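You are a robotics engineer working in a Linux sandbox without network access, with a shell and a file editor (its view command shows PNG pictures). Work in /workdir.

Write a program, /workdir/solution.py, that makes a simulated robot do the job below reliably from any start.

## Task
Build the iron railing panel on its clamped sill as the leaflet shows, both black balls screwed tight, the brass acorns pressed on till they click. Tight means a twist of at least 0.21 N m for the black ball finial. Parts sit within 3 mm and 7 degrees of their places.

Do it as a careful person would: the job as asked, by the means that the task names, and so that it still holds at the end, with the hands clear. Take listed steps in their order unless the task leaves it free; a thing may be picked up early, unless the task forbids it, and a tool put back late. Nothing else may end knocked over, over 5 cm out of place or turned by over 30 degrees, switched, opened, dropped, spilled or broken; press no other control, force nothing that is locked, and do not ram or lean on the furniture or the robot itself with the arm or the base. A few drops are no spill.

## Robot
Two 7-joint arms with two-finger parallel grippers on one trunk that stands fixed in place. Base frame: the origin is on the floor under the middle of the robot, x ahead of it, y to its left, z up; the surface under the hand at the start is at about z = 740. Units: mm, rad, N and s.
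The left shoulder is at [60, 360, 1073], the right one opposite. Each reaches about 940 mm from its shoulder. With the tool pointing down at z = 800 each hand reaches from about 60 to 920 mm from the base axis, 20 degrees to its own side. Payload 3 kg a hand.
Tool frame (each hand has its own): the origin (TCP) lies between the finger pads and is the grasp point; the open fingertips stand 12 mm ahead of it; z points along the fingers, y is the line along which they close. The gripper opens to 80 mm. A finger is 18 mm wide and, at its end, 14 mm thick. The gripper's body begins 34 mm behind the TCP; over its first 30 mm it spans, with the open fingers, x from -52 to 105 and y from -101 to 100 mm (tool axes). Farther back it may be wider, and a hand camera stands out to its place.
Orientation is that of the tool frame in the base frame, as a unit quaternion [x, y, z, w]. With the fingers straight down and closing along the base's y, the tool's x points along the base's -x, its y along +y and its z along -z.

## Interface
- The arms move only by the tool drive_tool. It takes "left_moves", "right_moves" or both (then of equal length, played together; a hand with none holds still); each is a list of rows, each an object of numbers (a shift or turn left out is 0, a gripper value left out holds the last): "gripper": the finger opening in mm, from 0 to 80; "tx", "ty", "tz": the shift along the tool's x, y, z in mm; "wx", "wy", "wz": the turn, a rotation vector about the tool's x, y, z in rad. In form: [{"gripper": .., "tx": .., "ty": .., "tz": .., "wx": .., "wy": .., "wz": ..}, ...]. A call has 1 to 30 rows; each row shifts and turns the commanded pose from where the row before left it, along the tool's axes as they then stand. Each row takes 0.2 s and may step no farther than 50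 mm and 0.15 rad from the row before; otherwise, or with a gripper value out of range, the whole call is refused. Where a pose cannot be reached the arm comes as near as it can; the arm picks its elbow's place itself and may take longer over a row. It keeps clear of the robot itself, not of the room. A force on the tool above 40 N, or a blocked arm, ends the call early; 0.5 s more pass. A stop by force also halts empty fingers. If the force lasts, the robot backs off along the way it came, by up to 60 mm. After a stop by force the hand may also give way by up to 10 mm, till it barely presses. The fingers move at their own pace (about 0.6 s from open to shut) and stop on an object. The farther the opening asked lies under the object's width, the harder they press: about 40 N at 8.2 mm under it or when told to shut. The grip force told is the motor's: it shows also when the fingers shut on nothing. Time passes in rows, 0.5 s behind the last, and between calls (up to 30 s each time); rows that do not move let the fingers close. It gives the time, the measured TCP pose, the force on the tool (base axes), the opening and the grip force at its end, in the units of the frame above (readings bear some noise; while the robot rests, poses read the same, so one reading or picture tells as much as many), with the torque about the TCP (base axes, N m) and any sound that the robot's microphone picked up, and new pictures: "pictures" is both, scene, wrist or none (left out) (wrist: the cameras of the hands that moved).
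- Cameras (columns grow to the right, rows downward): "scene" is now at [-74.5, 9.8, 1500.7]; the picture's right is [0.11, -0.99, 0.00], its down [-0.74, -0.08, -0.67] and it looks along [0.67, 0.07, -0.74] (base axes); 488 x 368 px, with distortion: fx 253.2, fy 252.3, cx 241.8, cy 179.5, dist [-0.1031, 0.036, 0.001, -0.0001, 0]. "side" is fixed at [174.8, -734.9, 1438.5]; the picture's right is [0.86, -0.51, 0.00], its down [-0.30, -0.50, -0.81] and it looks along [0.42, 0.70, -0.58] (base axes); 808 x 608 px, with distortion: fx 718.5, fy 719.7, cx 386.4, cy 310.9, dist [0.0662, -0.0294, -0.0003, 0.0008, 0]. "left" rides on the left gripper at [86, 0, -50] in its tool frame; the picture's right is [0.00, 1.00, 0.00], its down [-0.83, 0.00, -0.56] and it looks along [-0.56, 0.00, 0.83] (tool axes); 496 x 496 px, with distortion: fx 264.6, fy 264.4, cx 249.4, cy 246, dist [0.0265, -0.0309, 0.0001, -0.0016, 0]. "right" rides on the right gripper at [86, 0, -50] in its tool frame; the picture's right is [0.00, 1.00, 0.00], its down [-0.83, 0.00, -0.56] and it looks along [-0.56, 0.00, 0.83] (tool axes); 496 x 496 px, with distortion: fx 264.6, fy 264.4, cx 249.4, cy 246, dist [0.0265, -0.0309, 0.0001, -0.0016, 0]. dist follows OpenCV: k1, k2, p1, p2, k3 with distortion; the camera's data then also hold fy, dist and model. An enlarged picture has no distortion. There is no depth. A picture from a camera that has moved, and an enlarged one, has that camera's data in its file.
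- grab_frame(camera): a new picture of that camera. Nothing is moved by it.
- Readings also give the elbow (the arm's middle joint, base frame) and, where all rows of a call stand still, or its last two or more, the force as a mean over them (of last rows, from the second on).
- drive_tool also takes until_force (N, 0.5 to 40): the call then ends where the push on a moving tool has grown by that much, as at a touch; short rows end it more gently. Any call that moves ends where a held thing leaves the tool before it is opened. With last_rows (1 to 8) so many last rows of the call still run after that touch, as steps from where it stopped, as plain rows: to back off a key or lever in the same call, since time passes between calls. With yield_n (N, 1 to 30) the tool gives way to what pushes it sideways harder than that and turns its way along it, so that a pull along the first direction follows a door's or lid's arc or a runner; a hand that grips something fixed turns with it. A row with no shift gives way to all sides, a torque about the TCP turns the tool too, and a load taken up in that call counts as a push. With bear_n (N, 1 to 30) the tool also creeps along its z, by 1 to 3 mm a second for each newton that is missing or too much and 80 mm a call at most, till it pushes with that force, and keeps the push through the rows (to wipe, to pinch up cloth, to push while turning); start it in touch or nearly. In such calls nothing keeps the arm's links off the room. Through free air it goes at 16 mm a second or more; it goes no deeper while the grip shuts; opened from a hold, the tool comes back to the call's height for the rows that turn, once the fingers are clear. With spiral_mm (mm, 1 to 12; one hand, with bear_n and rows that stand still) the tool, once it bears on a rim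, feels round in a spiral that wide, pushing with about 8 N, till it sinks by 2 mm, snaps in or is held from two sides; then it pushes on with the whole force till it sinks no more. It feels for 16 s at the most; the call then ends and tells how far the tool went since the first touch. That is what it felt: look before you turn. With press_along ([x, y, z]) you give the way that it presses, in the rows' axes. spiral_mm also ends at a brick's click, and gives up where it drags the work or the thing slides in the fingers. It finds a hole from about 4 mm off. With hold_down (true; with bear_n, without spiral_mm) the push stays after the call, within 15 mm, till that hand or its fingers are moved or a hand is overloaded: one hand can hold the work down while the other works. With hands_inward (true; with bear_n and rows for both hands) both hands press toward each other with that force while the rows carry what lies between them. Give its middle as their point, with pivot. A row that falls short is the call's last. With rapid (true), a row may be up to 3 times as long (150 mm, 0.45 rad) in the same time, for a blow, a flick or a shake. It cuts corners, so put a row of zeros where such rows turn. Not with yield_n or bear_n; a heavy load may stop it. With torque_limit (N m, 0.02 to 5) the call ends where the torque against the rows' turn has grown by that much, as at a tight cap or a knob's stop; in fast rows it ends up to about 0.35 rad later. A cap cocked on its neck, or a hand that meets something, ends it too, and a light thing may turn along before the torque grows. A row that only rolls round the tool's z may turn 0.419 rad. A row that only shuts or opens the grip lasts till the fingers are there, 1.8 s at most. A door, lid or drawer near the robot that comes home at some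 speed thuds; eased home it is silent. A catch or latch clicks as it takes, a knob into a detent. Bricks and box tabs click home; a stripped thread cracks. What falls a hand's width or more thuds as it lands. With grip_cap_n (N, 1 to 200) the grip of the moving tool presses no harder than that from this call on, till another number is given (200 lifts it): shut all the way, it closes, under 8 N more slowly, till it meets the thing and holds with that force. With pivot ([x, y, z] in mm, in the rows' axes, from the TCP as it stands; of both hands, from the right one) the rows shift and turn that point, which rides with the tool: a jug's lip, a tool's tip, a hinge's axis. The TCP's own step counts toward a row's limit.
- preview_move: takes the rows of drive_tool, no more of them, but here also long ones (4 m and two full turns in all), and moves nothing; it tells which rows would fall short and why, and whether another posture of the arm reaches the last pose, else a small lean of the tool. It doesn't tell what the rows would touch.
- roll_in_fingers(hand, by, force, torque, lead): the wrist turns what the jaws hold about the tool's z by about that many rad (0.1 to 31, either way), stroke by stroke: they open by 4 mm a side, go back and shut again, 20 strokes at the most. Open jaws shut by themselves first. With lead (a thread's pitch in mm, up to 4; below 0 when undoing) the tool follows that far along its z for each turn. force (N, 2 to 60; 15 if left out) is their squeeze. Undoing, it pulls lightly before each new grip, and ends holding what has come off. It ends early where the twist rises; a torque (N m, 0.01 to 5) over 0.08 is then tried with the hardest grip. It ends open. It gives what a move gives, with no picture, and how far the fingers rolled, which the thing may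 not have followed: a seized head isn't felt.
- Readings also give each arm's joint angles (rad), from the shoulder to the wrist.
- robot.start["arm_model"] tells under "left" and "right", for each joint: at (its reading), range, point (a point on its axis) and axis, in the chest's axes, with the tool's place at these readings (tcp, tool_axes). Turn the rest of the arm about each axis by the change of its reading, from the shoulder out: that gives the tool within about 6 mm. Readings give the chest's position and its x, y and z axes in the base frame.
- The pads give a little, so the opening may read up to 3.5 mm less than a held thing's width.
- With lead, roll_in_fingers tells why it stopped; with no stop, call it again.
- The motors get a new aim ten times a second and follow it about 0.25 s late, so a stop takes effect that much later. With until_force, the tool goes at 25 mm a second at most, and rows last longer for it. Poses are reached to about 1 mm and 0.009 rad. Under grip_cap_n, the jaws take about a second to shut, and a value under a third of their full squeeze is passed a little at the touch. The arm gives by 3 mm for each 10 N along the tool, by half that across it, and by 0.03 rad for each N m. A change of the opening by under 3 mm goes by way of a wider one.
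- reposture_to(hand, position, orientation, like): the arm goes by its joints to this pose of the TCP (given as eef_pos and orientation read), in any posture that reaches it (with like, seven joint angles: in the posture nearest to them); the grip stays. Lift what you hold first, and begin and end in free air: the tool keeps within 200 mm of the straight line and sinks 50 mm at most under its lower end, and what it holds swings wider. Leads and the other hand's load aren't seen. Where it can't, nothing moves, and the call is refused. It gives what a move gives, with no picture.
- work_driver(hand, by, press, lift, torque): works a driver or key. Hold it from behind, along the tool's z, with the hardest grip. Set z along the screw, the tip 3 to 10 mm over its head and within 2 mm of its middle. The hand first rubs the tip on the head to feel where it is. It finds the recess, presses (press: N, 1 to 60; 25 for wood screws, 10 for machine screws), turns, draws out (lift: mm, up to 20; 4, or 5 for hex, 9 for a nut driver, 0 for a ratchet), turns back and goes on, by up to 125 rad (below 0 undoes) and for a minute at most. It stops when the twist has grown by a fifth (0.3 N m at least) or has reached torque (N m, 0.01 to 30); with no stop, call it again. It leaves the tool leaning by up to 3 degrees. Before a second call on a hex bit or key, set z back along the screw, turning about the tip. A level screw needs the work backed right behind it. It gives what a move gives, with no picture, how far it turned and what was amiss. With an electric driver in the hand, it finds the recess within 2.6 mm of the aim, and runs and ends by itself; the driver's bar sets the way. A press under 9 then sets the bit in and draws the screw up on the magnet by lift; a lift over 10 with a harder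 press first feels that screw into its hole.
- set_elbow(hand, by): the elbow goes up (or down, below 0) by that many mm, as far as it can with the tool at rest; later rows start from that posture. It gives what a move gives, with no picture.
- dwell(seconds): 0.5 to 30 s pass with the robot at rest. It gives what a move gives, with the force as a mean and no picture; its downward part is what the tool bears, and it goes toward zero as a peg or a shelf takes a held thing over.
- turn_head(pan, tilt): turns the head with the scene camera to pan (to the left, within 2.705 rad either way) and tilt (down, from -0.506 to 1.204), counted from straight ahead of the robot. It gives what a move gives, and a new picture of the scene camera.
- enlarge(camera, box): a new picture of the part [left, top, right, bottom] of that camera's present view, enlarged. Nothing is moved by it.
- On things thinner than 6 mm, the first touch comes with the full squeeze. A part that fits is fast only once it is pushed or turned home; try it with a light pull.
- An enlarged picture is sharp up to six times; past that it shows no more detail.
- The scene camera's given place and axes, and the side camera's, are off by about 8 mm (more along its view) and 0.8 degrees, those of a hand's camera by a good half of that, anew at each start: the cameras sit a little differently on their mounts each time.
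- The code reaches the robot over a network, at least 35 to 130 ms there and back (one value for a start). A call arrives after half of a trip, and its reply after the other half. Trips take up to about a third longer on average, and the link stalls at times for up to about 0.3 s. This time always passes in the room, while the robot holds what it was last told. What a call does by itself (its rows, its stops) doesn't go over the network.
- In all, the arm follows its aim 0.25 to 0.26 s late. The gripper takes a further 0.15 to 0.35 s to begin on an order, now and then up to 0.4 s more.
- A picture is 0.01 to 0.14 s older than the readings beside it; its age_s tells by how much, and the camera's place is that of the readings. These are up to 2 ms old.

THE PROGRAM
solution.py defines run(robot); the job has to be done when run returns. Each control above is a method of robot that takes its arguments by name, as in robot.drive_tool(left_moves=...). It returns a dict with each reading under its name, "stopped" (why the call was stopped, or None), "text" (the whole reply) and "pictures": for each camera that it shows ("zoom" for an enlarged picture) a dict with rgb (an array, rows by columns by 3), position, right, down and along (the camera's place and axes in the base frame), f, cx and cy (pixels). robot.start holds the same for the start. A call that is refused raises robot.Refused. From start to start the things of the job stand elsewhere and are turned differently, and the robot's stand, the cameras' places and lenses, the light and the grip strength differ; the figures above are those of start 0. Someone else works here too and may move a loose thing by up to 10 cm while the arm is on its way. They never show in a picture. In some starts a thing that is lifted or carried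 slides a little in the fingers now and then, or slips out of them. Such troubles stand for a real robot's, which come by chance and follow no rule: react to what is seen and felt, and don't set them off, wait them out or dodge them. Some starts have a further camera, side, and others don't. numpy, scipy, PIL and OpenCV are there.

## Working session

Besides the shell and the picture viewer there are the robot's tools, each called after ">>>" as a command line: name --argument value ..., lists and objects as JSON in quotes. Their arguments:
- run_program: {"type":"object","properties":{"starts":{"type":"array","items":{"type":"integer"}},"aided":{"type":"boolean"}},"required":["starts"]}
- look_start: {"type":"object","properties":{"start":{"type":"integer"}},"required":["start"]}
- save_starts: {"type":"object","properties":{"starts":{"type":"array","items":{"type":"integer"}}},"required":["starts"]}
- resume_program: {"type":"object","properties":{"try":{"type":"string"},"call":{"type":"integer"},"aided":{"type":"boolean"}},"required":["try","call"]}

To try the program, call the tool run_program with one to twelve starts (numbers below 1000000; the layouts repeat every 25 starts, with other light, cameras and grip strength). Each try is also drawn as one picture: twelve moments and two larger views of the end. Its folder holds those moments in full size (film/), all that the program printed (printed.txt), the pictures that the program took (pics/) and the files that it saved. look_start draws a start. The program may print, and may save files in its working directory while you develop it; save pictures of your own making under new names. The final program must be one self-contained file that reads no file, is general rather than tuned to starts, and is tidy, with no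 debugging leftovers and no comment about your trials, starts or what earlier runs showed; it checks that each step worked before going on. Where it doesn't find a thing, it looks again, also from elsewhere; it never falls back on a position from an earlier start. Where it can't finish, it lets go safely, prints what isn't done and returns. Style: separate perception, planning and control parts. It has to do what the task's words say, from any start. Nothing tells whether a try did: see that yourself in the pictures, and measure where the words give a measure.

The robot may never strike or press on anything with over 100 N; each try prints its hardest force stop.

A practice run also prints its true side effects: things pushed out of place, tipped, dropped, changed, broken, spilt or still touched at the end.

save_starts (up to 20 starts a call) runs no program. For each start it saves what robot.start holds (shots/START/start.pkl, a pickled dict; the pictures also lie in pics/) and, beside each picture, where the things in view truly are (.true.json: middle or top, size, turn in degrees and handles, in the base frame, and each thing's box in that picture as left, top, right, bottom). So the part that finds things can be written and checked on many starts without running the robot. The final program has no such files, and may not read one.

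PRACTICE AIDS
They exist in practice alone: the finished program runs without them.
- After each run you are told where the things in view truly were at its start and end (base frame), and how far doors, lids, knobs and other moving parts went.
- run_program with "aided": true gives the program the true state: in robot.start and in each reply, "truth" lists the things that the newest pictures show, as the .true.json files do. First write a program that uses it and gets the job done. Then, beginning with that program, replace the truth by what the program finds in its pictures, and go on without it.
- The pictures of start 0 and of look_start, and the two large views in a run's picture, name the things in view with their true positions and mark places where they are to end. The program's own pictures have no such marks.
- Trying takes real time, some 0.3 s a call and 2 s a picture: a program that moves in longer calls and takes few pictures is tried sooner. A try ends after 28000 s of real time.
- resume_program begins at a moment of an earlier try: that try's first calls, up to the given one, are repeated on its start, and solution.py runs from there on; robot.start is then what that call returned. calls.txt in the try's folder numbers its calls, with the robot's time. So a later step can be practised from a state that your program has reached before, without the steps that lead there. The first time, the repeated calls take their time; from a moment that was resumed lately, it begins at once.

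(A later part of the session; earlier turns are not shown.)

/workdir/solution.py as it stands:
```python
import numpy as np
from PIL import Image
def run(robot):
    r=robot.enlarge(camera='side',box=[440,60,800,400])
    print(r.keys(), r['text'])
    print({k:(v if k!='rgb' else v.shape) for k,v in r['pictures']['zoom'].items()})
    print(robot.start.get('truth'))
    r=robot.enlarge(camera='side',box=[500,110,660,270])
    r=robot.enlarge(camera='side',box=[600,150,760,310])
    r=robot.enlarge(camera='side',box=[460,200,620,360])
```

View /workdir/pics/m.png

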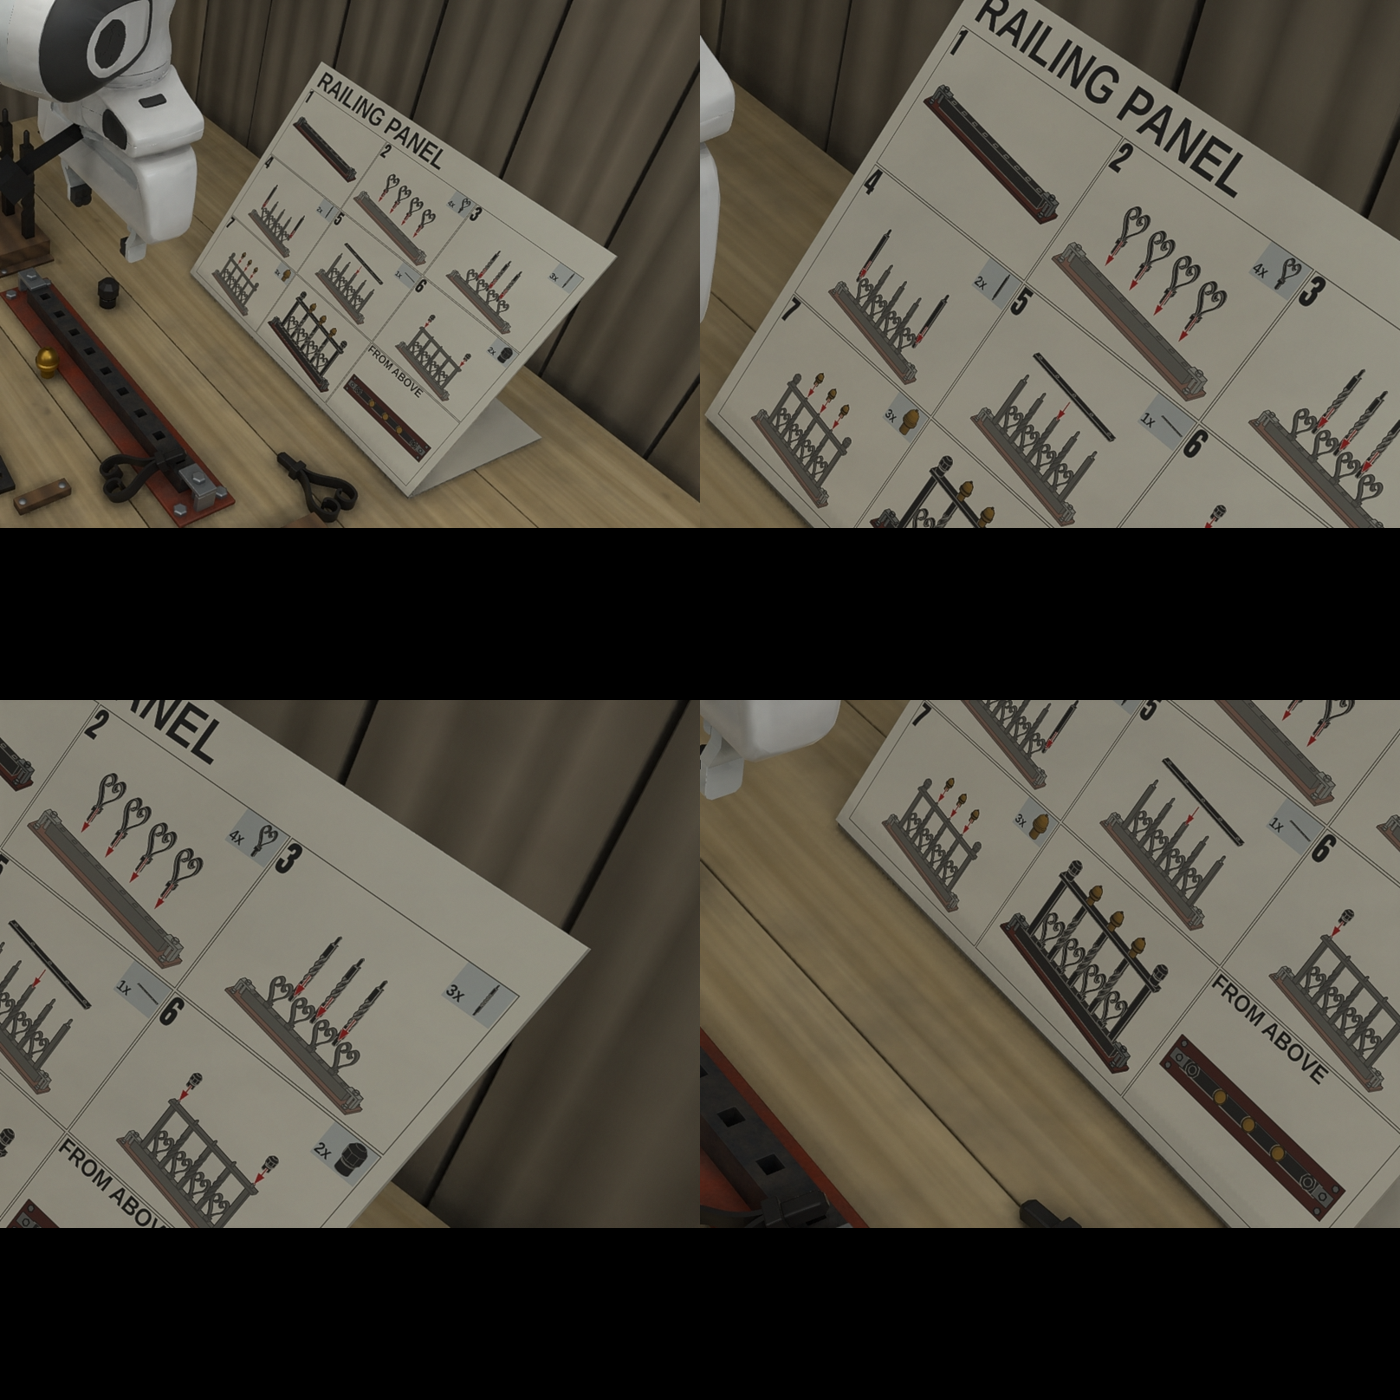

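```bash
cd /workdir; python3 -c "
from PIL import Image, ImageDraw
W=Image.new('RGB',(5*360,5*240))
for s in range(25):
    im=Image.open(f'shots/{s}/pics/000_scene.png').convert('RGB').crop((70,70,430,310))
    ImageDraw.Draw(im).text((4,4),str(s),fill='yellow')
    W.paste(im,((s%5)*360,(s//5)*240))
W.save('pics/m.png')"
```

```text
(no output)
```

View /workdir/pics/m.png

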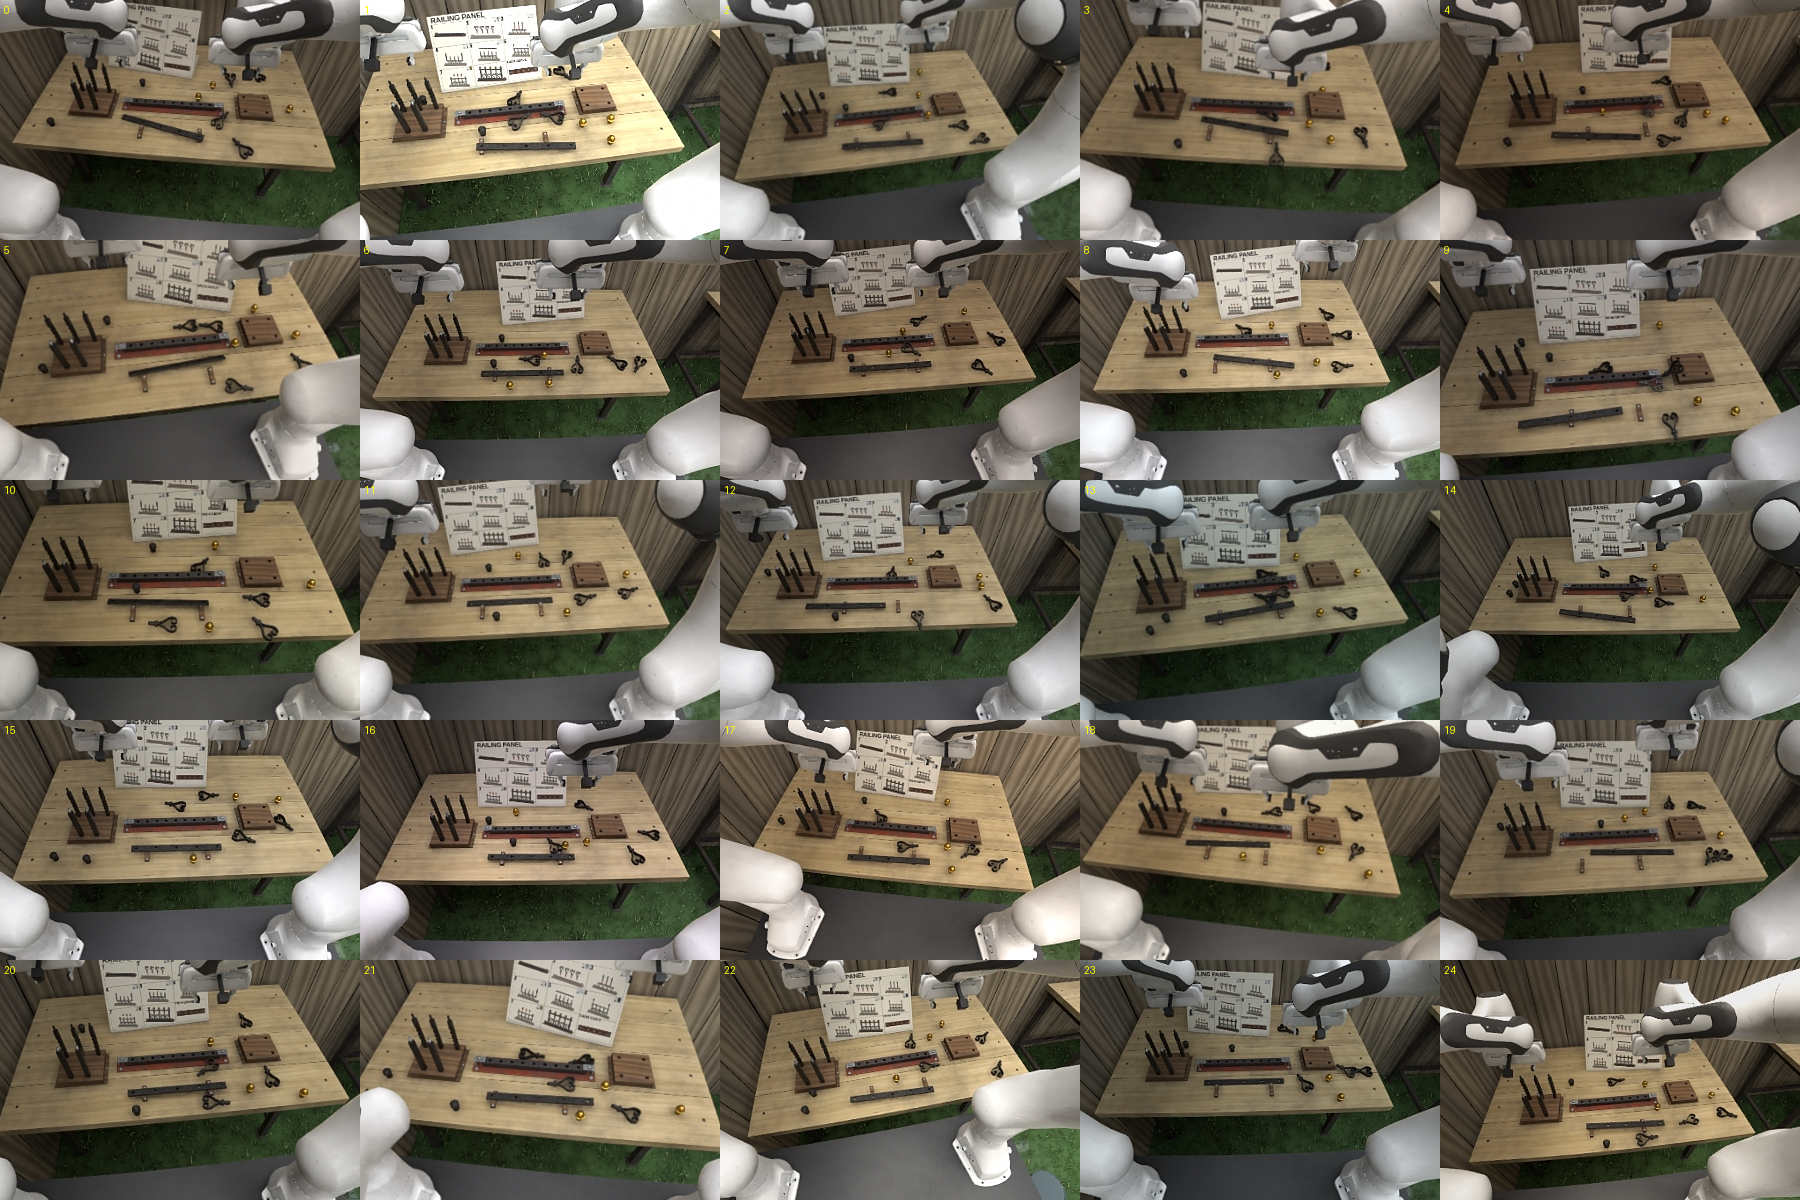

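```bash
mkdir -p /workdir/dev && cd /workdir/dev && cat > xlib.py <<'E'
import numpy as np, time, pickle
from scipy.spatial.transform import Rotation as Rot
DOWN=np.diag([-1.,1,-1])
def Rz(a): return Rot.from_rotvec([0,0,a]).as_matrix()
def Ry(a): return Rot.from_rotvec([0,a,0]).as_matrix()
def Rx(a): return Rot.from_rotvec([a,0,0]).as_matrix()
CAMR=np.array([[0,1,0],[-.8269,0,-.5623],[-.5623,0,.8269]]).T
CAMP=np.array([86.,0,-50])
class X:
    def __init__(s,robot):
        s.r=robot; s.last=robot.start; s.log=[]
    def pose(s,h):
        return np.array(s.last[h+'_eef_pos']),Rot.from_quat(s.last[h+'_orientation']).as_matrix()
    def rows(s,p0,R0,p1,R1,step=45,turn=.14):
        rv=Rot.from_matrix(R0.T@R1).as_rotvec()
        n=max(1,int(np.ceil(max(np.linalg.norm(p1-p0)/step,np.linalg.norm(rv)/turn))))
        out=[];R=R0
        for i in range(n):
            d=R.T@(p1-p0)/n
            out.append(dict(tx=d[0],ty=d[1],tz=d[2],wx=rv[0]/n,wy=rv[1]/n,wz=rv[2]/n))
            R=R@Rot.from_rotvec(rv/n).as_matrix()
        return [{k:float(v) for k,v in r.items()} for r in out]
    def drive(s,h,rows,**kw):
        for i in range(0,len(rows),30):
            t=time.time()
            s.last=s.r.drive_tool(**{h+'_moves':rows[i:i+30]},**kw)
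            if s.last['stopped']: print('STOP',s.last['stopped']);break
        return s.last
    def move(s,h,p,R=None,step=45,turn=.14,grip=None,quiet=False,**kw):
        p0,R0=s.pose(h)
        if R is None:R=R0
        rows=s.rows(p0,R0,np.array(p,float),R,step,turn)
        if grip is not None: rows[0]['gripper']=grip
        s.drive(h,rows,**kw)
        p1,R1=s.pose(h)
        if not quiet: print('move',h,np.round(p,1),'err',np.round(p1-p,1),np.round(Rot.from_matrix(R1@R.T).as_rotvec(),4),'F',s.last[h+'_wrist_force'],'q',s.last[h+'_joint angles'],'t',s.last['time_s'])
        return s.last
    def grip(s,h,g,**kw):
        s.drive(h,[{'gripper':g}],**kw)
        print('grip',g,s.last[h+'_finger_gap'],s.last[h+'_finger_force'])
    def look(s,h,target,dist,az,tilt):
        # camera looks at target, leaning by tilt from straight down toward azimuth az
        R=Rz(az)@Ry(-tilt+np.arctan2(.5623,.8269))@DOWN
        c=np.array(target)-dist*(R@CAMR[:,2])
        return s.move(h,c-R@CAMP,R)
    def snap(s,h,box=None):
        r=s.r.grab_frame(camera=h) if box is None else s.r.enlarge(camera=h,box=box)
        s.log.append(dict(hand=h,pic=list(r['pictures'].values())[0],p=s.last[h+'_eef_pos'],q=s.last[h+'_orientation'],truth=r.get('truth')))
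        return r
    def save(s): pickle.dump(s.log,open('log.pkl','wb'))
E
cat > e1.py <<'E'
def run(robot):
    x=X(robot)
    r=x.look('right',[555,-50,760],260,0,0); print(r['text'])
    r=x.snap('right'); print(r['text'][:600])
    x.snap('right',[124,124,372,372])
    x.look('right',[555,-50,760],260,0,.7)
    x.snap('right');x.snap('right',[124,124,372,372])
    x.look('right',[683,-308,748],200,0,0)
    x.snap('right');x.snap('right',[166,166,332,332])
    x.look('right',[683,-308,748],200,0,.8)
    x.snap('right',[166,166,332,332])
    x.look('right',[473,-448,761],200,0,.9)
    x.snap('right',[206,206,290,290])
    x.look('right',[406,0,755],260,0,0)
    x.snap('right')
    x.snap('right',[40,124,288,372])
    x.move('right',[400,-400,1050],DOWN)
    x.move('left',[350,260,1050],DOWN)
    x.look('left',[555,255,840],330,0,1.15)
    x.snap('left');x.snap('left',[124,124,372,372])
    x.look('left',[505,225,910],200,0,1.0)
    x.snap('left',[206,206,290,290])
    x.look('left',[605,195,910],260,0,1.0)
    x.snap('left',[206,206,290,290])
    x.look('left',[404,333,759],220,0,.9)
    x.snap('left',[206,206,290,290])
    x.save()
E
cat xlib.py e1.py > ../solution.py
```

```text
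(no output)
```

>>> run_program --starts '[4]'

```text
start 4: the program ran to its end; ended at 26 s after 27 calls; force stops 0; side effects: none; picture: runs/004_start4/film.png
truly, at the start (base frame, mm): twisted bar middle [605.0, 315.0, 835.0], turned -90.0 degrees; twisted bar middle [605.0, 255.0, 835.0], turned -90.0 degrees; twisted bar middle [605.0, 195.0, 835.0], turned -90.0 degrees; plain end post middle [505.0, 285.0, 834.0], turned -90.0 degrees; plain end post middle [505.0, 225.0, 834.0], turned -90.0 degrees; heart scroll middle [528.0, -223.0, 767.0], turned 68.0 degrees; heart scroll middle [471.0, -354.0, 748.0], turned -129.0 degrees; heart scroll middle [371.0, -271.0, 748.0], turned -177.0 degrees; heart scroll middle [683.0, -308.0, 748.0], turned 9.0 degrees; punched top rail middle [406.0, 2.0, 755.0], turned -94.0 degrees; black ball finial middle [645.0, 51.0, 759.0], turned -9.0 degrees; black ball finial middle [404.0, 333.0, 759.0], turned 57.0 degrees; brass acorn finial middle [517.0, -28.0, 761.0], turned -33.0 degrees; brass acorn finial middle [432.0, -517.0, 761.0], turned -34.0 degrees; brass acorn finial middle [473.0, -448.0, 761.0], turned -5.0 degrees; leaflet middle [862.0, -161.0, 873.0], turned -91.0 degrees
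truly, at the end (base frame, mm): twisted bar middle [605.0, 315.0, 835.0], turned -90.0 degrees; twisted bar middle [605.0, 255.0, 835.0], turned -90.0 degrees; twisted bar middle [605.0, 195.0, 835.0], turned -90.0 degrees; plain end post middle [505.0, 285.0, 834.0], turned -90.0 degrees; plain end post middle [505.0, 225.0, 834.0], turned -90.0 degrees; heart scroll middle [528.0, -223.0, 767.0], turned 68.0 degrees; heart scroll middle [471.0, -354.0, 748.0], turned -129.0 degrees; heart scroll middle [371.0, -271.0, 748.0], turned -177.0 degrees; heart scroll middle [683.0, -308.0, 748.0], turned 9.0 degrees; punched top rail middle [406.0, 2.0, 755.0], turned -94.0 degrees; black ball finial middle [645.0, 51.0, 759.0], turned -9.0 degrees; black ball finial middle [404.0, 333.0, 759.0], turned 57.0 degrees; brass acorn finial middle [517.0, -28.0, 761.0], turned -33.0 degrees; brass acorn finial middle [432.0, -517.0, 761.0], turned -34.0 degrees; brass acorn finial middle [473.0, -448.0, 761.0], turned -5.0 degrees
t_orientation: [0.0, 1.0, 0.0, 0.0]
left_wrist_force: [0.3, -0.3, 0.2]
left_wrist_torque: [0.0, 0.01, 0.02]
left_finger_gap: 80.1
left_finger_force: 0.1
left_joint angles: [0.103, 0.0, 0.035, 2.243, 0.0, 0.897, 0.138]
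left_elbow: [140.0, 349.6, 1388.7]
right_eef_pos: [599.0, -48.7, 931.2]
right_orientation: [0.001, 0.956, 0.0, -0.295]
right_wrist_force: [-0.3, 1.1, 0.9]
right_wrist_torque: [-0.02, -0.05, -0.02]
right_finger_gap: 80.1
right_finger_force: 0.0
right_joint angles: [0.353, 0.733, 0.126, 1.328, 0.173, 1.627, 0.433]
right_elbow: [309.7, -257.3, 1250.9]
right joints allow a turn about the tool's z of: [1.745, -4.538]
chest position: [0.2, -0.0, 1072.9]
chest axes: [[1.0, 0.0001, 0.0001], [-0.0001, 1.0, 0.0], [-0.0001, 0.0, 1.0]]
head pan, tilt: [-0.079, 0.881]
taken
move right [478.2 -50.  917.9] err [-0.3  0.  -1.2] [ 0.0017 -0.0032  0.0061] F [-0.7, 0.4, -0.9] q [0.546, 0.126, 0.099, 2.382, -0.143, 0.552, 0.757] t 3.9
move right [ 726.  -308.   858.3] err [-0.9 -0.4 -1.5] [ 0.0032 -0.0024 -0.0031] F [1.0, -0.4, -1.3] q [0.077, 1.133, -0.028, 0.789, 0.061, 1.815, 0.056] t 6.7
move right [ 633.8 -308.   855.7] err [-0.6 -2.6  1.2] [-0.006   0.0005 -0.0006] F [-0.5, 0.6, 0.0] q [0.166, 0.367, -0.075, 2.271, 0.0, 0.304, 0.099] t 8.9
move right [ 413.3 -448.   863.2] err [1.1 3.3 2.2] [ 0.0043 -0.0005 -0.0014] F [0.6, 0.2, -0.3] q [-0.099, -0.061, 0.082, 2.892, 1.145, 0.017, -1.161] t 11.2
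move right [449.    0.  925.3] err [-0.6 -0.5 -2.7] [-0.0063 -0.0005 -0.0001] F [0.9, -0.1, -0.8] q [-0.148, 0.593, 0.876, 1.894, -0.061, 1.316, 0.773] t 14.2
move right [ 400 -400 1050] err [ 3.  -1.2  0.2] [0.004 0.002 0.002] F [0.3, 0.5, -0.1] q [-0.6, -0.684, 0.456, 2.704, 0.321, 1.094, -0.391] t 17.0
move left [ 350  260 1050] err [-0.2  0.7 -0.1] [0. 0. 0.] F [0.2, 0.4, 0.1] q [0.208, -0.778, 0.119, 2.812, 0.093, 1.107, 0.251] t 19.5
move left [353.2 255.  977.4] err [-0.1  0.  18.9] [ 0.0005  0.1439 -0.0019] F [0.4, -1.0, -0.6] q [-0.538, -1.716, 1.203, 3.032, 1.391, 1.382, -0.436] t 22.2
move left [ 435.4  225.  1005.8] err [-0.3  0.7 -0.5] [0.002  0.0021 0.0004] F [-0.4, 0.6, -0.1] q [-0.794, -1.374, 1.241, 2.772, 1.377, 1.143, -0.489] t 23.3
move left [ 484.9  195.  1038.2] err [0.5 1.  2.1] [0.0035 0.0021 0.0028] F [-0.3, -0.5, -0.4] q [-0.949, -1.318, 1.229, 2.569, 1.316, 1.169, -0.449] t 24.3
move left [328.7 333.  873.7] err [ 43.1 -37.4  41.8] [-0.0062 -0.0288  0.0011] F [0.6, -0.6, -0.1] q [-0.677, -1.229, 1.391, 3.032, 1.571, 0.981, -0.658] t 26.2
```

```bash
cd /workdir; ls runs; cat $(ls -d runs/* | tail -1)/printed.txt | cut -c1-400
```

```text
003_start4
004_start4
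move right [598.  -50.  930.3] err [1.  1.3 0.9] [-0.0006  0.0014 -0.0019] F [-0.3, 1.1, 0.9] q [0.353, 0.733, 0.126, 1.328, 0.173, 1.627, 0.433] t 1.8
time_s: 1.8
left_eef_pos: [577.3, 288.9, 1007.3]
left_orientation: [0.0, 1.0, 0.0, 0.0]
left_wrist_force: [0.3, -0.3, 0.2]
left_wrist_torque: [0.0, 0.01, 0.02]
left_finger_gap: 80.1
left_finger_force: 0.1
left_joint angles: [0.103, 0.0, 0.035, 2.243, 0.0, 0.897, 0.138]
left_elbow: [140.0, 349.6, 1388.7]
right_eef_pos: [599.0, -48.7, 931.2]
right_orientation: [0.001, 0.956, 0.0, -0.295]
right_wrist_force: [-0.3, 1.1, 0.9]
right_wrist_torque: [-0.02, -0.05, -0.02]
right_finger_gap: 80.1
right_finger_force: 0.0
right_joint angles: [0.353, 0.733, 0.126, 1.328, 0.173, 1.627, 0.433]
right_elbow: [309.7, -257.3, 1250.9]
right joints allow a turn about the tool's z of: [1.745, -4.538]
chest position: [0.2, -0.0, 1072.9]
chest axes: [[1.0, 0.0001, 0.0001], [-0.0001, 1.0, 0.0], [-0.0001, 0.0, 1.0]]
head pan, tilt: [-0.079, 0.881]
taken
move right [478.2 -50.  917.9] err [-0.3  0.  -1.2] [ 0.0017 -0.0032  0.0061] F [-0.7, 0.4, -0.9] q [0.546, 0.126, 0.099, 2.382, -0.143, 0.552, 0.757] t 3.9
move right [ 726.  -308.   858.3] err [-0.9 -0.4 -1.5] [ 0.0032 -0.0024 -0.0031] F [1.0, -0.4, -1.3] q [0.077, 1.133, -0.028, 0.789, 0.061, 1.815, 0.056] t 6.7
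move right [ 633.8 -308.   855.7] err [-0.6 -2.6  1.2] [-0.006   0.0005 -0.0006] F [-0.5, 0.6, 0.0] q [0.166, 0.367, -0.075, 2.271, 0.0, 0.304, 0.099] t 8.9
move right [ 413.3 -448.   863.2] err [1.1 3.3 2.2] [ 0.0043 -0.0005 -0.0014] F [0.6, 0.2, -0.3] q [-0.099, -0.061, 0.082, 2.892, 1.145, 0.017, -1.161] t 11.2
move right [449.    0.  925.3] err [-0.6 -0.5 -2.7] [-0.0063 -0.0005 -0.0001] F [0.9, -0.1, -0.8] q [-0.148, 0.593, 0.876, 1.894, -0.061, 1.316, 0.773] t 14.2
move right [ 400 -400 1050] err [ 3.  -1.2  0.2] [0.004 0.002 0.002] F [0.3, 0.5, -0.1] q [-0.6, -0.684, 0.456, 2.704, 0.321, 1.094, -0.391] t 17.0
move left [ 350  260 1050] err [-0.2  0.7 -0.1] [0. 0. 0.] F [0.2, 0.4, 0.1] q [0.208, -0.778, 0.119, 2.812, 0.093, 1.107, 0.251] t 19.5
move left [353.2 255.  977.4] err [-0.1  0.  18.9] [ 0.0005  0.1439 -0.0019] F [0.4, -1.0, -0.6] q [-0.538, -1.716, 1.203, 3.032, 1.391, 1.382, -0.436] t 22.2
move left [ 435.4  225.  1005.8] err [-0.3  0.7 -0.5] [0.002  0.0021 0.0004] F [-0.4, 0.6, -0.1] q [-0.794, -1.374, 1.241, 2.772, 1.377, 1.143, -0.489] t 23.3
move left [ 484.9  195.  1038.2] err [0.5 1.  2.1] [0.0035 0.0021 0.0028] F [-0.3, -0.5, -0.4] q [-0.949, -1.318, 1.229, 2.569, 1.316, 1.169, -0.449] t 24.3
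move left [328.7 333.  873.7] err [ 43.1 -37.4  41.8] [-0.0062 -0.0288  0.0011] F [0.6, -0.6, -0.1] q [-0.677, -1.229, 1.391, 3.032, 1.571, 0.981, -0.658] t 26.2
```

```bash
cd /workdir; ls runs/004_start4 runs/004_start4/pics | grep -v json | tr '\n' ' '; cat > dev/mont.py <<'E'
import sys,glob,numpy as np
from PIL import Image, ImageDraw
def mont(files,out='/workdir/pics/m.png',cols=3,size=496,gamma=1.0):
    n=len(files);rows=(n+cols-1)//cols
    W=Image.new('RGB',(cols*size,rows*size))
    for i,f in enumerate(files):
        im=Image.open(f).convert('RGB') if isinstance(f,str) else Image.fromarray(f)
        if gamma!=1: im=Image.fromarray((255*(np.array(im)/255.)**gamma).astype('uint8'))
        k=size/max(im.size); im=im.resize((int(im.size[0]*k),int(im.size[1]*k)),Image.LANCZOS)
        ImageDraw.Draw(im).text((3,3),f.split('/')[-1] if isinstance(f,str) else str(i),fill='yellow')
        W.paste(im,((i%cols)*size,(i//cols)*size))
    W.save(out)
if __name__=='__main__':
    mont(sys.argv[4:],cols=int(sys.argv[1]),size=int(sys.argv[2]),gamma=float(sys.argv[3]))
E
python3 dev/mont.py 4 496 0.7 $(ls runs/004_start4/pics/*.png | grep -v 000_ | sed -n '2,4p;6,9p;11,15p')
```

```text
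runs/004_start4: calls.txt film film.png log.pkl pics printed.txt solution.py  runs/004_start4/pics: 000_left.png 000_right.png 000_scene.png 000_side.png 002_right.png 003_zoom.png 005_right.png 006_zoom.png 009_right.png 010_zoom.png 012_zoom.png 014_zoom.png 017_right.png 018_zoom.png 023_left.png 024_zoom.png 026_zoom.png 028_zoom.png 031_zoom.png 
```

View /workdir/pics/m.png

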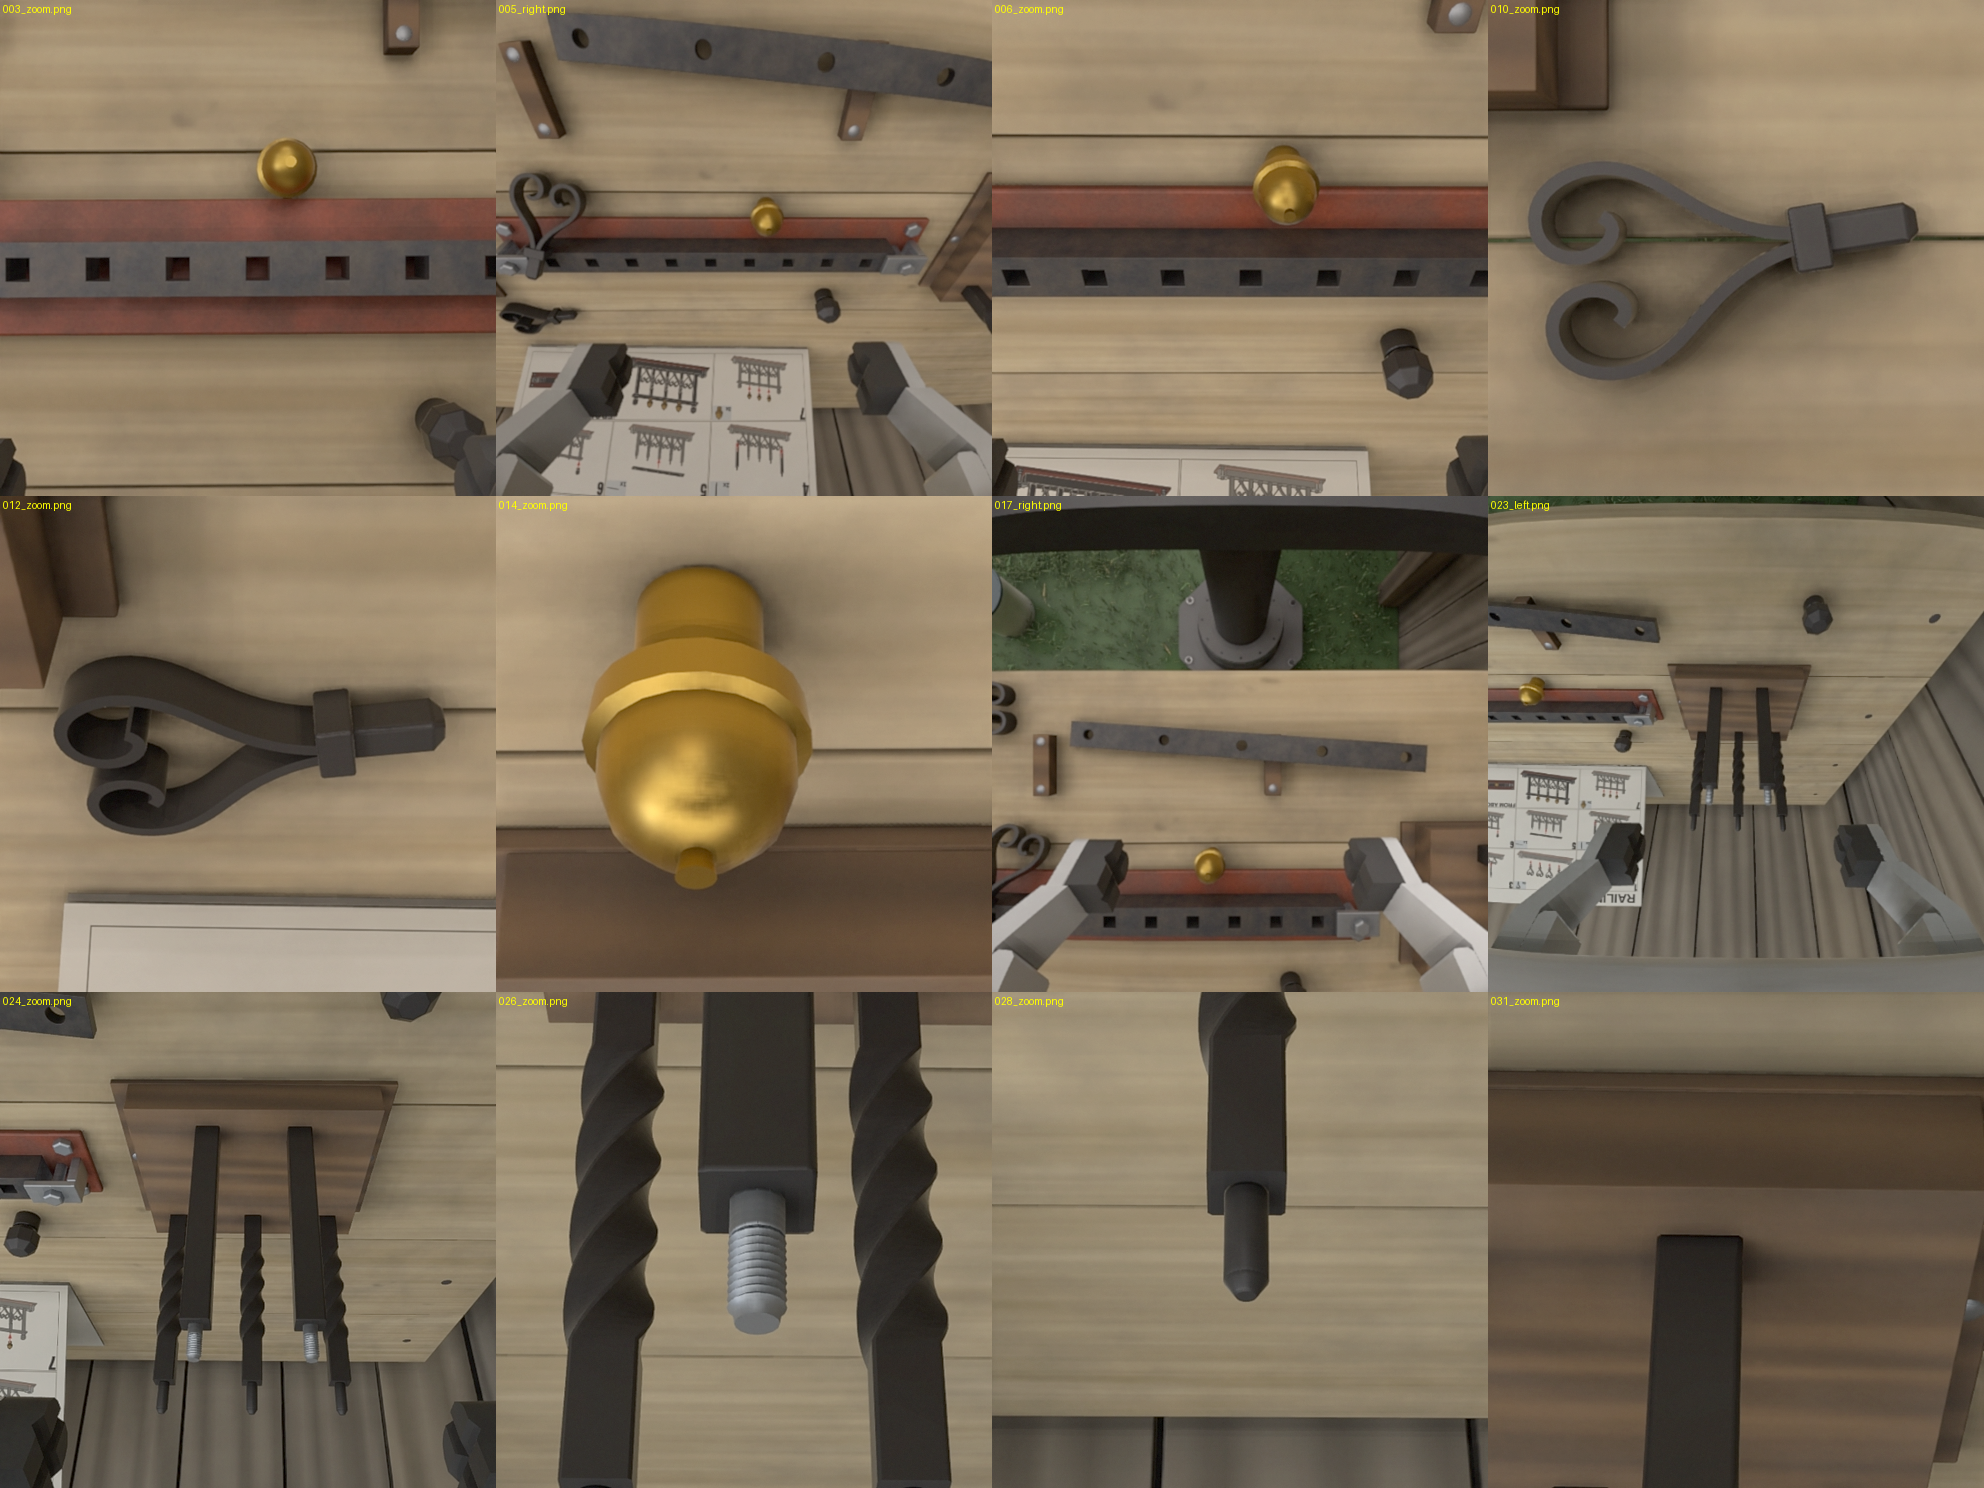

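```bash
cd /workdir/dev; cat > cam.py <<'E'
import numpy as np, cv2, pickle
from scipy.spatial.transform import Rotation as Rot
class Cam:
    def __init__(s,pic):
        s.rgb=pic['rgb']; s.p=np.array(pic['position'],float)
        R=np.array([pic['right'],pic['down'],pic['along']]).T
        u,_,v=np.linalg.svd(R); s.R=u@v
        s.K=np.array([[pic['f'],0,pic['cx']],[0,pic.get('fy',pic['f']),pic['cy']],[0,0,1.]])
        s.d=np.array(pic.get('dist',np.zeros(5)),float)
        s.p0,s.R0=s.p,s.R
    def corr(s,c):
        s.p=s.p0+s.R0@c[:3]; s.R=s.R0@Rot.from_rotvec(c[3:]).as_matrix(); return s
    def proj(s,P):
        P=np.asarray(P,float); q=(P-s.p)@s.R
        x,y=q[...,0]/q[...,2],q[...,1]/q[...,2]; r=x*x+y*y;k1,k2,p1,p2,k3=s.d
        g=1+k1*r+k2*r*r
        return np.stack([s.K[0,0]*(x*g+2*p1*x*y+p2*(r+2*x*x))+s.K[0,2],s.K[1,1]*(y*g+p1*(r+2*y*y)+2*p2*x*y)+s.K[1,2]],-1)
    def ray(s,uv):
        n=cv2.undistortPoints(np.array(uv,float).reshape(-1,1,2),s.K,s.d).reshape(-1,2)
        return np.c_[n,np.ones(len(n))]@s.R.T
    def hit(s,uv,z,ax=2):
        d=s.ray(uv); return s.p+d*((z-s.p[ax])/d[:,ax])[:,None]
    def plane(s,o,a,b,na,nb):
        g=np.array(o)+np.arange(na)[None,:,None]*np.array(a)+np.arange(nb)[:,None,None]*np.array(b)
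        uv=s.proj(g).astype('f4'); return cv2.remap(s.rgb,uv[...,0],uv[...,1],cv2.INTER_CUBIC)
E
python3 - <<'E'
from cam import *
np.set_printoptions(precision=3,suppress=True,linewidth=150)
L=pickle.load(open('../runs/004_start4/log.pkl','rb'))
for l in L:
    c=Cam(l['pic']); R=Rot.from_quat(l['q']).as_matrix()
    print(l['hand'],R.T@(c.p-l['p']),(R.T@c.R)[:,2],c.K[0,0],c.K[:2,2],l['pic']['rgb'].shape)
c=Cam(L[1]['pic'])
print(c.hit([[17,269],[97,269],[177,268],[257,268],[337,268],[417,267]],768))
c=Cam(L[3]['pic'])
print(c.hit(np.array([[1015,277],[1094,277],[1172,277],[1250,277],[1328,277],[1406,277]])-[992,0],768))
E
```

```text
right [ 85.094   0.568 -51.99 ] [-0.563 -0.     0.827] 264.6 [249.4 246. ] (496, 496, 3)
right [ 85.09    0.468 -51.63 ] [-0.563 -0.     0.827] 531.0 [250.2 243.9] (496, 496, 3)
right [ 84.848   0.316 -50.36 ] [-0.563 -0.001  0.827] 264.6 [249.4 246. ] (496, 496, 3)
right [ 84.837   0.316 -50.46 ] [-0.562 -0.001  0.827] 531.0 [250.2 243.9] (496, 496, 3)
right [ 85.279   0.365 -51.812] [-0.562  0.     0.827] 264.6 [249.4 246. ] (496, 496, 3)
right [ 85.335   0.566 -51.894] [-0.562 -0.     0.827] 791.8 [248.7 239.1] (496, 496, 3)
right [ 84.866   0.949 -50.592] [-0.563 -0.001  0.827] 791.8 [248.7 239.1] (496, 496, 3)
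right [ 84.964   0.364 -50.271] [-0.562  0.002  0.827] 1562.9 [255.9 236.2] (496, 496, 3)
right [ 85.714   0.519 -51.79 ] [-0.562  0.003  0.827] 264.6 [249.4 246. ] (496, 496, 3)
right [ 86.131   0.517 -51.87 ] [-0.562  0.004  0.827] 530.4 [418.1 243.8] (496, 496, 3)
left [ 86.382   0.41  -50.402] [-0.563  0.001  0.826] 264.6 [249.4 246. ] (496, 496, 3)
left [ 86.382   0.41  -50.402] [-0.563  0.001  0.826] 531.0 [250.2 243.9] (496, 496, 3)
left [ 86.691   0.664 -50.187] [-0.563  0.001  0.827] 1562.9 [255.9 236.2] (496, 496, 3)
left [ 86.715   0.416 -49.871] [-0.564 -0.001  0.826] 1562.9 [255.9 236.2] (496, 496, 3)
left [ 86.474   0.378 -49.873] [-0.563  0.     0.826] 1562.9 [255.9 236.2] (496, 496, 3)
[[ 569.127 -159.806  768.   ]
 [ 569.252 -121.552  768.   ]
 [ 568.899  -83.304  768.   ]
 [ 569.024  -45.065  768.   ]
 [ 569.149   -6.835  768.   ]
 [ 568.796   31.389  768.   ]]
[[ 571.001 -161.513  768.   ]
 [ 570.896 -122.473  768.   ]
 [ 570.793  -83.899  768.   ]
 [ 570.689  -45.296  768.   ]
 [ 570.586   -6.665  768.   ]
 [ 570.483   31.993  768.   ]]
```

```bash
cd /workdir/dev; python3 - <<'E'
s=open('xlib.py').read()
s=s.replace("s.log.append(dict(hand=h,pic=list(r['pictures'].values())[0],p=s.last[h+'_eef_pos'],q=s.last[h+'_orientation'],truth=r.get('truth')))",
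"s.log.append(dict(hand=h,pic=list(r['pictures'].values())[0],p0=s.last.get(h+'_eef_pos'),r={k:v for k,v in r.items() if k not in('pictures','text')}))")
s=s.replace("def save(s): pickle.dump(s.log,open('log.pkl','wb'))","def save(s): pickle.dump(s.log,open('log.pkl','wb'))\nimport builtins\n_f=None\ndef print(*a):\n    global _f\n    if _f is None:_f=open('out.txt','w')\n    builtins.print(*a,file=_f,flush=True)")
open('xlib.py','w').write(s)
E
cat > e2.py <<'E'
def run(robot):
    x=X(robot)
    x.move('left',[350,500,1080],DOWN)
    S=[565,-45,768]
    for h,views in (('right',[(0,0),(0,.7),(.8,.3),(1.57,.5),(2.4,.3),(-.8,.4),(0,.3)]),('left',[(0,0),(0,.7),(-.8,.3),(-1.57,.5),(-2.4,.3),(.8,.4),(0,.3)])):
        for az,t in views:
            x.look(h,S,250,az,t)
            x.snap(h)
            x.last=robot.dwell(seconds=.5)
            x.snap(h,[94,94,402,402])
        x.grip(h,0); x.snap(h); x.grip(h,30); x.snap(h); x.grip(h,80)
        print(robot.preview_move(**{h+'_moves':[{'tx':-300},{'tx':-600},{'wz':2}]}))
        if h=='right':
            x.look(h,[565,-200,768],200,0,.5); x.snap(h,[124,124,372,372])
            x.look(h,[565,130,768],200,0,.5); x.snap(h,[124,124,372,372])
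            x.look(h,[565,130,768],200,0,0); x.snap(h,[124,124,372,372])
            x.move(h,[350,-500,1080],DOWN)
    x.save()
E
cat xlib.py e2.py > ../solution.py
```

```text
(no output)
```

>>> run_program --starts '[4]'

```text
start 4: the program ran to its end; ended at 57 s after 76 calls; force stops 2, the hardest at 50 N; side effects: none; picture: runs/005_start4/film.png
truly, at the start (base frame, mm): twisted bar middle [605.0, 315.0, 835.0], turned -90.0 degrees; twisted bar middle [605.0, 255.0, 835.0], turned -90.0 degrees; twisted bar middle [605.0, 195.0, 835.0], turned -90.0 degrees; plain end post middle [505.0, 285.0, 834.0], turned -90.0 degrees; plain end post middle [505.0, 225.0, 834.0], turned -90.0 degrees; heart scroll middle [528.0, -223.0, 767.0], turned 68.0 degrees; heart scroll middle [471.0, -354.0, 748.0], turned -129.0 degrees; heart scroll middle [371.0, -271.0, 748.0], turned -177.0 degrees; heart scroll middle [683.0, -308.0, 748.0], turned 9.0 degrees; punched top rail middle [406.0, 2.0, 755.0], turned -94.0 degrees; black ball finial middle [645.0, 51.0, 759.0], turned -9.0 degrees; black ball finial middle [404.0, 333.0, 759.0], turned 57.0 degrees; brass acorn finial middle [517.0, -28.0, 761.0], turned -33.0 degrees; brass acorn finial middle [432.0, -517.0, 761.0], turned -34.0 degrees; brass acorn finial middle [473.0, -448.0, 761.0], turned -5.0 degrees; leaflet middle [862.0, -161.0, 873.0], turned -91.0 degrees
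truly, at the end (base frame, mm): twisted bar middle [605.0, 315.0, 835.0], turned -90.0 degrees; twisted bar middle [605.0, 255.0, 835.0], turned -90.0 degrees; twisted bar middle [605.0, 195.0, 835.0], turned -90.0 degrees; plain end post middle [505.0, 285.0, 834.0], turned -90.0 degrees; plain end post middle [505.0, 225.0, 834.0], turned -90.0 degrees; heart scroll middle [528.0, -223.0, 767.0], turned 68.0 degrees; heart scroll middle [471.0, -354.0, 748.0], turned -129.0 degrees; heart scroll middle [371.0, -271.0, 748.0], turned -177.0 degrees; heart scroll middle [683.0, -308.0, 748.0], turned 9.0 degrees; punched top rail middle [406.0, 2.0, 755.0], turned -94.0 degrees; black ball finial middle [645.0, 51.0, 759.0], turned -9.0 degrees; black ball finial middle [404.0, 333.0, 759.0], turned 57.0 degrees; brass acorn finial middle [517.0, -28.0, 761.0], turned -33.0 degrees; brass acorn finial middle [432.0, -517.0, 761.0], turned -34.0 degrees; brass acorn finial middle [473.0, -448.0, 761.0], turned -5.0 degrees; leaflet middle [862.0, -161.0, 873.0], turned -91.0 degrees
```

```bash
cd /workdir; cat $(ls -d runs/* | tail -1)/out.txt | cut -c1-700 | sed -n '1,13p'; cd dev; python3 - <<'E'
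from cam import *
from mont import mont
np.set_printoptions(precision=2,suppress=True,linewidth=150)
L=pickle.load(open('../runs/005_start4/log.pkl','rb'))
for l in L[:14]:
    h=l['hand'];r=l['r']
    c=Cam(l['pic']); R=Rot.from_quat(r[h+'_orientation']).as_matrix()
    print(l['hand'],R.T@(c.p-r[h+'_eef_pos']),np.array(r[h+'_eef_pos'])-l['p0'],c.p)
mont([L[i]['pic']['rgb'] for i in (1,5,7,14,15,16,17,18)],cols=4,gamma=.8)
E
```

```text
move left [ 350  500 1080] err [ 2.3 -1.  -2.3] [-0.004 -0.004 -0.002] F [0.8, 0.8, -0.1] q [-0.169, -0.754, -0.251, 2.712, -0.182, 1.171, -0.284] t 2.2
move right [608.  -45.  928.3] err [0.1 2.  0. ] [ 0.0013 -0.0024 -0.0025] F [0.2, 0.5, -0.2] q [0.354, 0.775, 0.127, 1.264, 0.171, 1.644, 0.44] t 3.9
move right [494.6 -45.  918.3] err [ 1.  -1.4  1.4] [0.0058 0.0008 0.0043] F [0.0, 0.6, -0.3] q [0.541, 0.159, 0.089, 2.325, -0.126, 0.578, 0.726] t 6.7
move right [560.6 -49.5 933.8] err [-1.4 -0.9 -1.1] [-0.0037  0.0019 -0.0001] F [0.6, -0.2, 0.6] q [0.433, 0.442, 0.161, 1.787, -0.14, 1.216, -0.143] t 9.8
move right [565.  -84.1 929.3] err [0.7 1.9 1. ] [-0.0032 -0.0067  0.0082] F [0.3, -0.7, -0.9] q [0.286, 0.293, 0.244, 2.066, -0.216, 0.845, -0.908] t 12.8
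move right [569.6 -49.2 933.8] err [-0.5 -0.9 -0.3] [0.0031 0.0055 0.0033] F [-0.1, 0.1, 0.7] q [0.319, 0.309, 0.293, 2.065, -0.539, 0.785, -1.419] t 16.0
move right [549.1 -28.6 932.4] err [ 3.9 -3.2  0.5] [ 0.0157 -0.0205 -0.5353] F [0.2, 0.4, -0.5] q [-0.688, 1.716, 1.744, 2.007, -1.555, 1.599, -3.643] t 22.3
move right [558.7 -45.  933.8] err [-7.1 13.6 -1.3] [-0.0428 -0.0983 -1.3354] F [0.4, -0.3, 0.7] q [-0.688, 1.714, 1.742, 2.011, -1.555, 1.597, -3.639] t 24.2
grip 0 0.0 26.6
grip 30 29.8 0.0
grip 80 79.9 0.1
{'stopped': None, 'text': 'right hand would fall short: row 1, 2, 3 (row 1: joint 2, 7 at its end (1 is at the shoulder); short by 291.0 mm and 0.017 rad; no clear posture reaches the last pose from here)', 'right hand would fall short': 'row 1, 2, 3 (row 1: joint 2, 7 at its end (1 is at the shoulder); short by 291.0 mm and 0.017 rad; no clear posture reaches the last pose from here)', 'pictures': {}}
move right [ 549.9 -200.   885.4] err [  0.5 168.8  47.8] [ 0.0908  0.0708 -1.3271] F [-0.2, -0.3, -0.1] q [-0.689, 1.712, 1.742, 2.012, -1.552, 1.597, -3.643] t 30.8Traceback (most recent call last):
  File "<stdin>", line 7, in <module>
KeyError: 'right_orientation'
```

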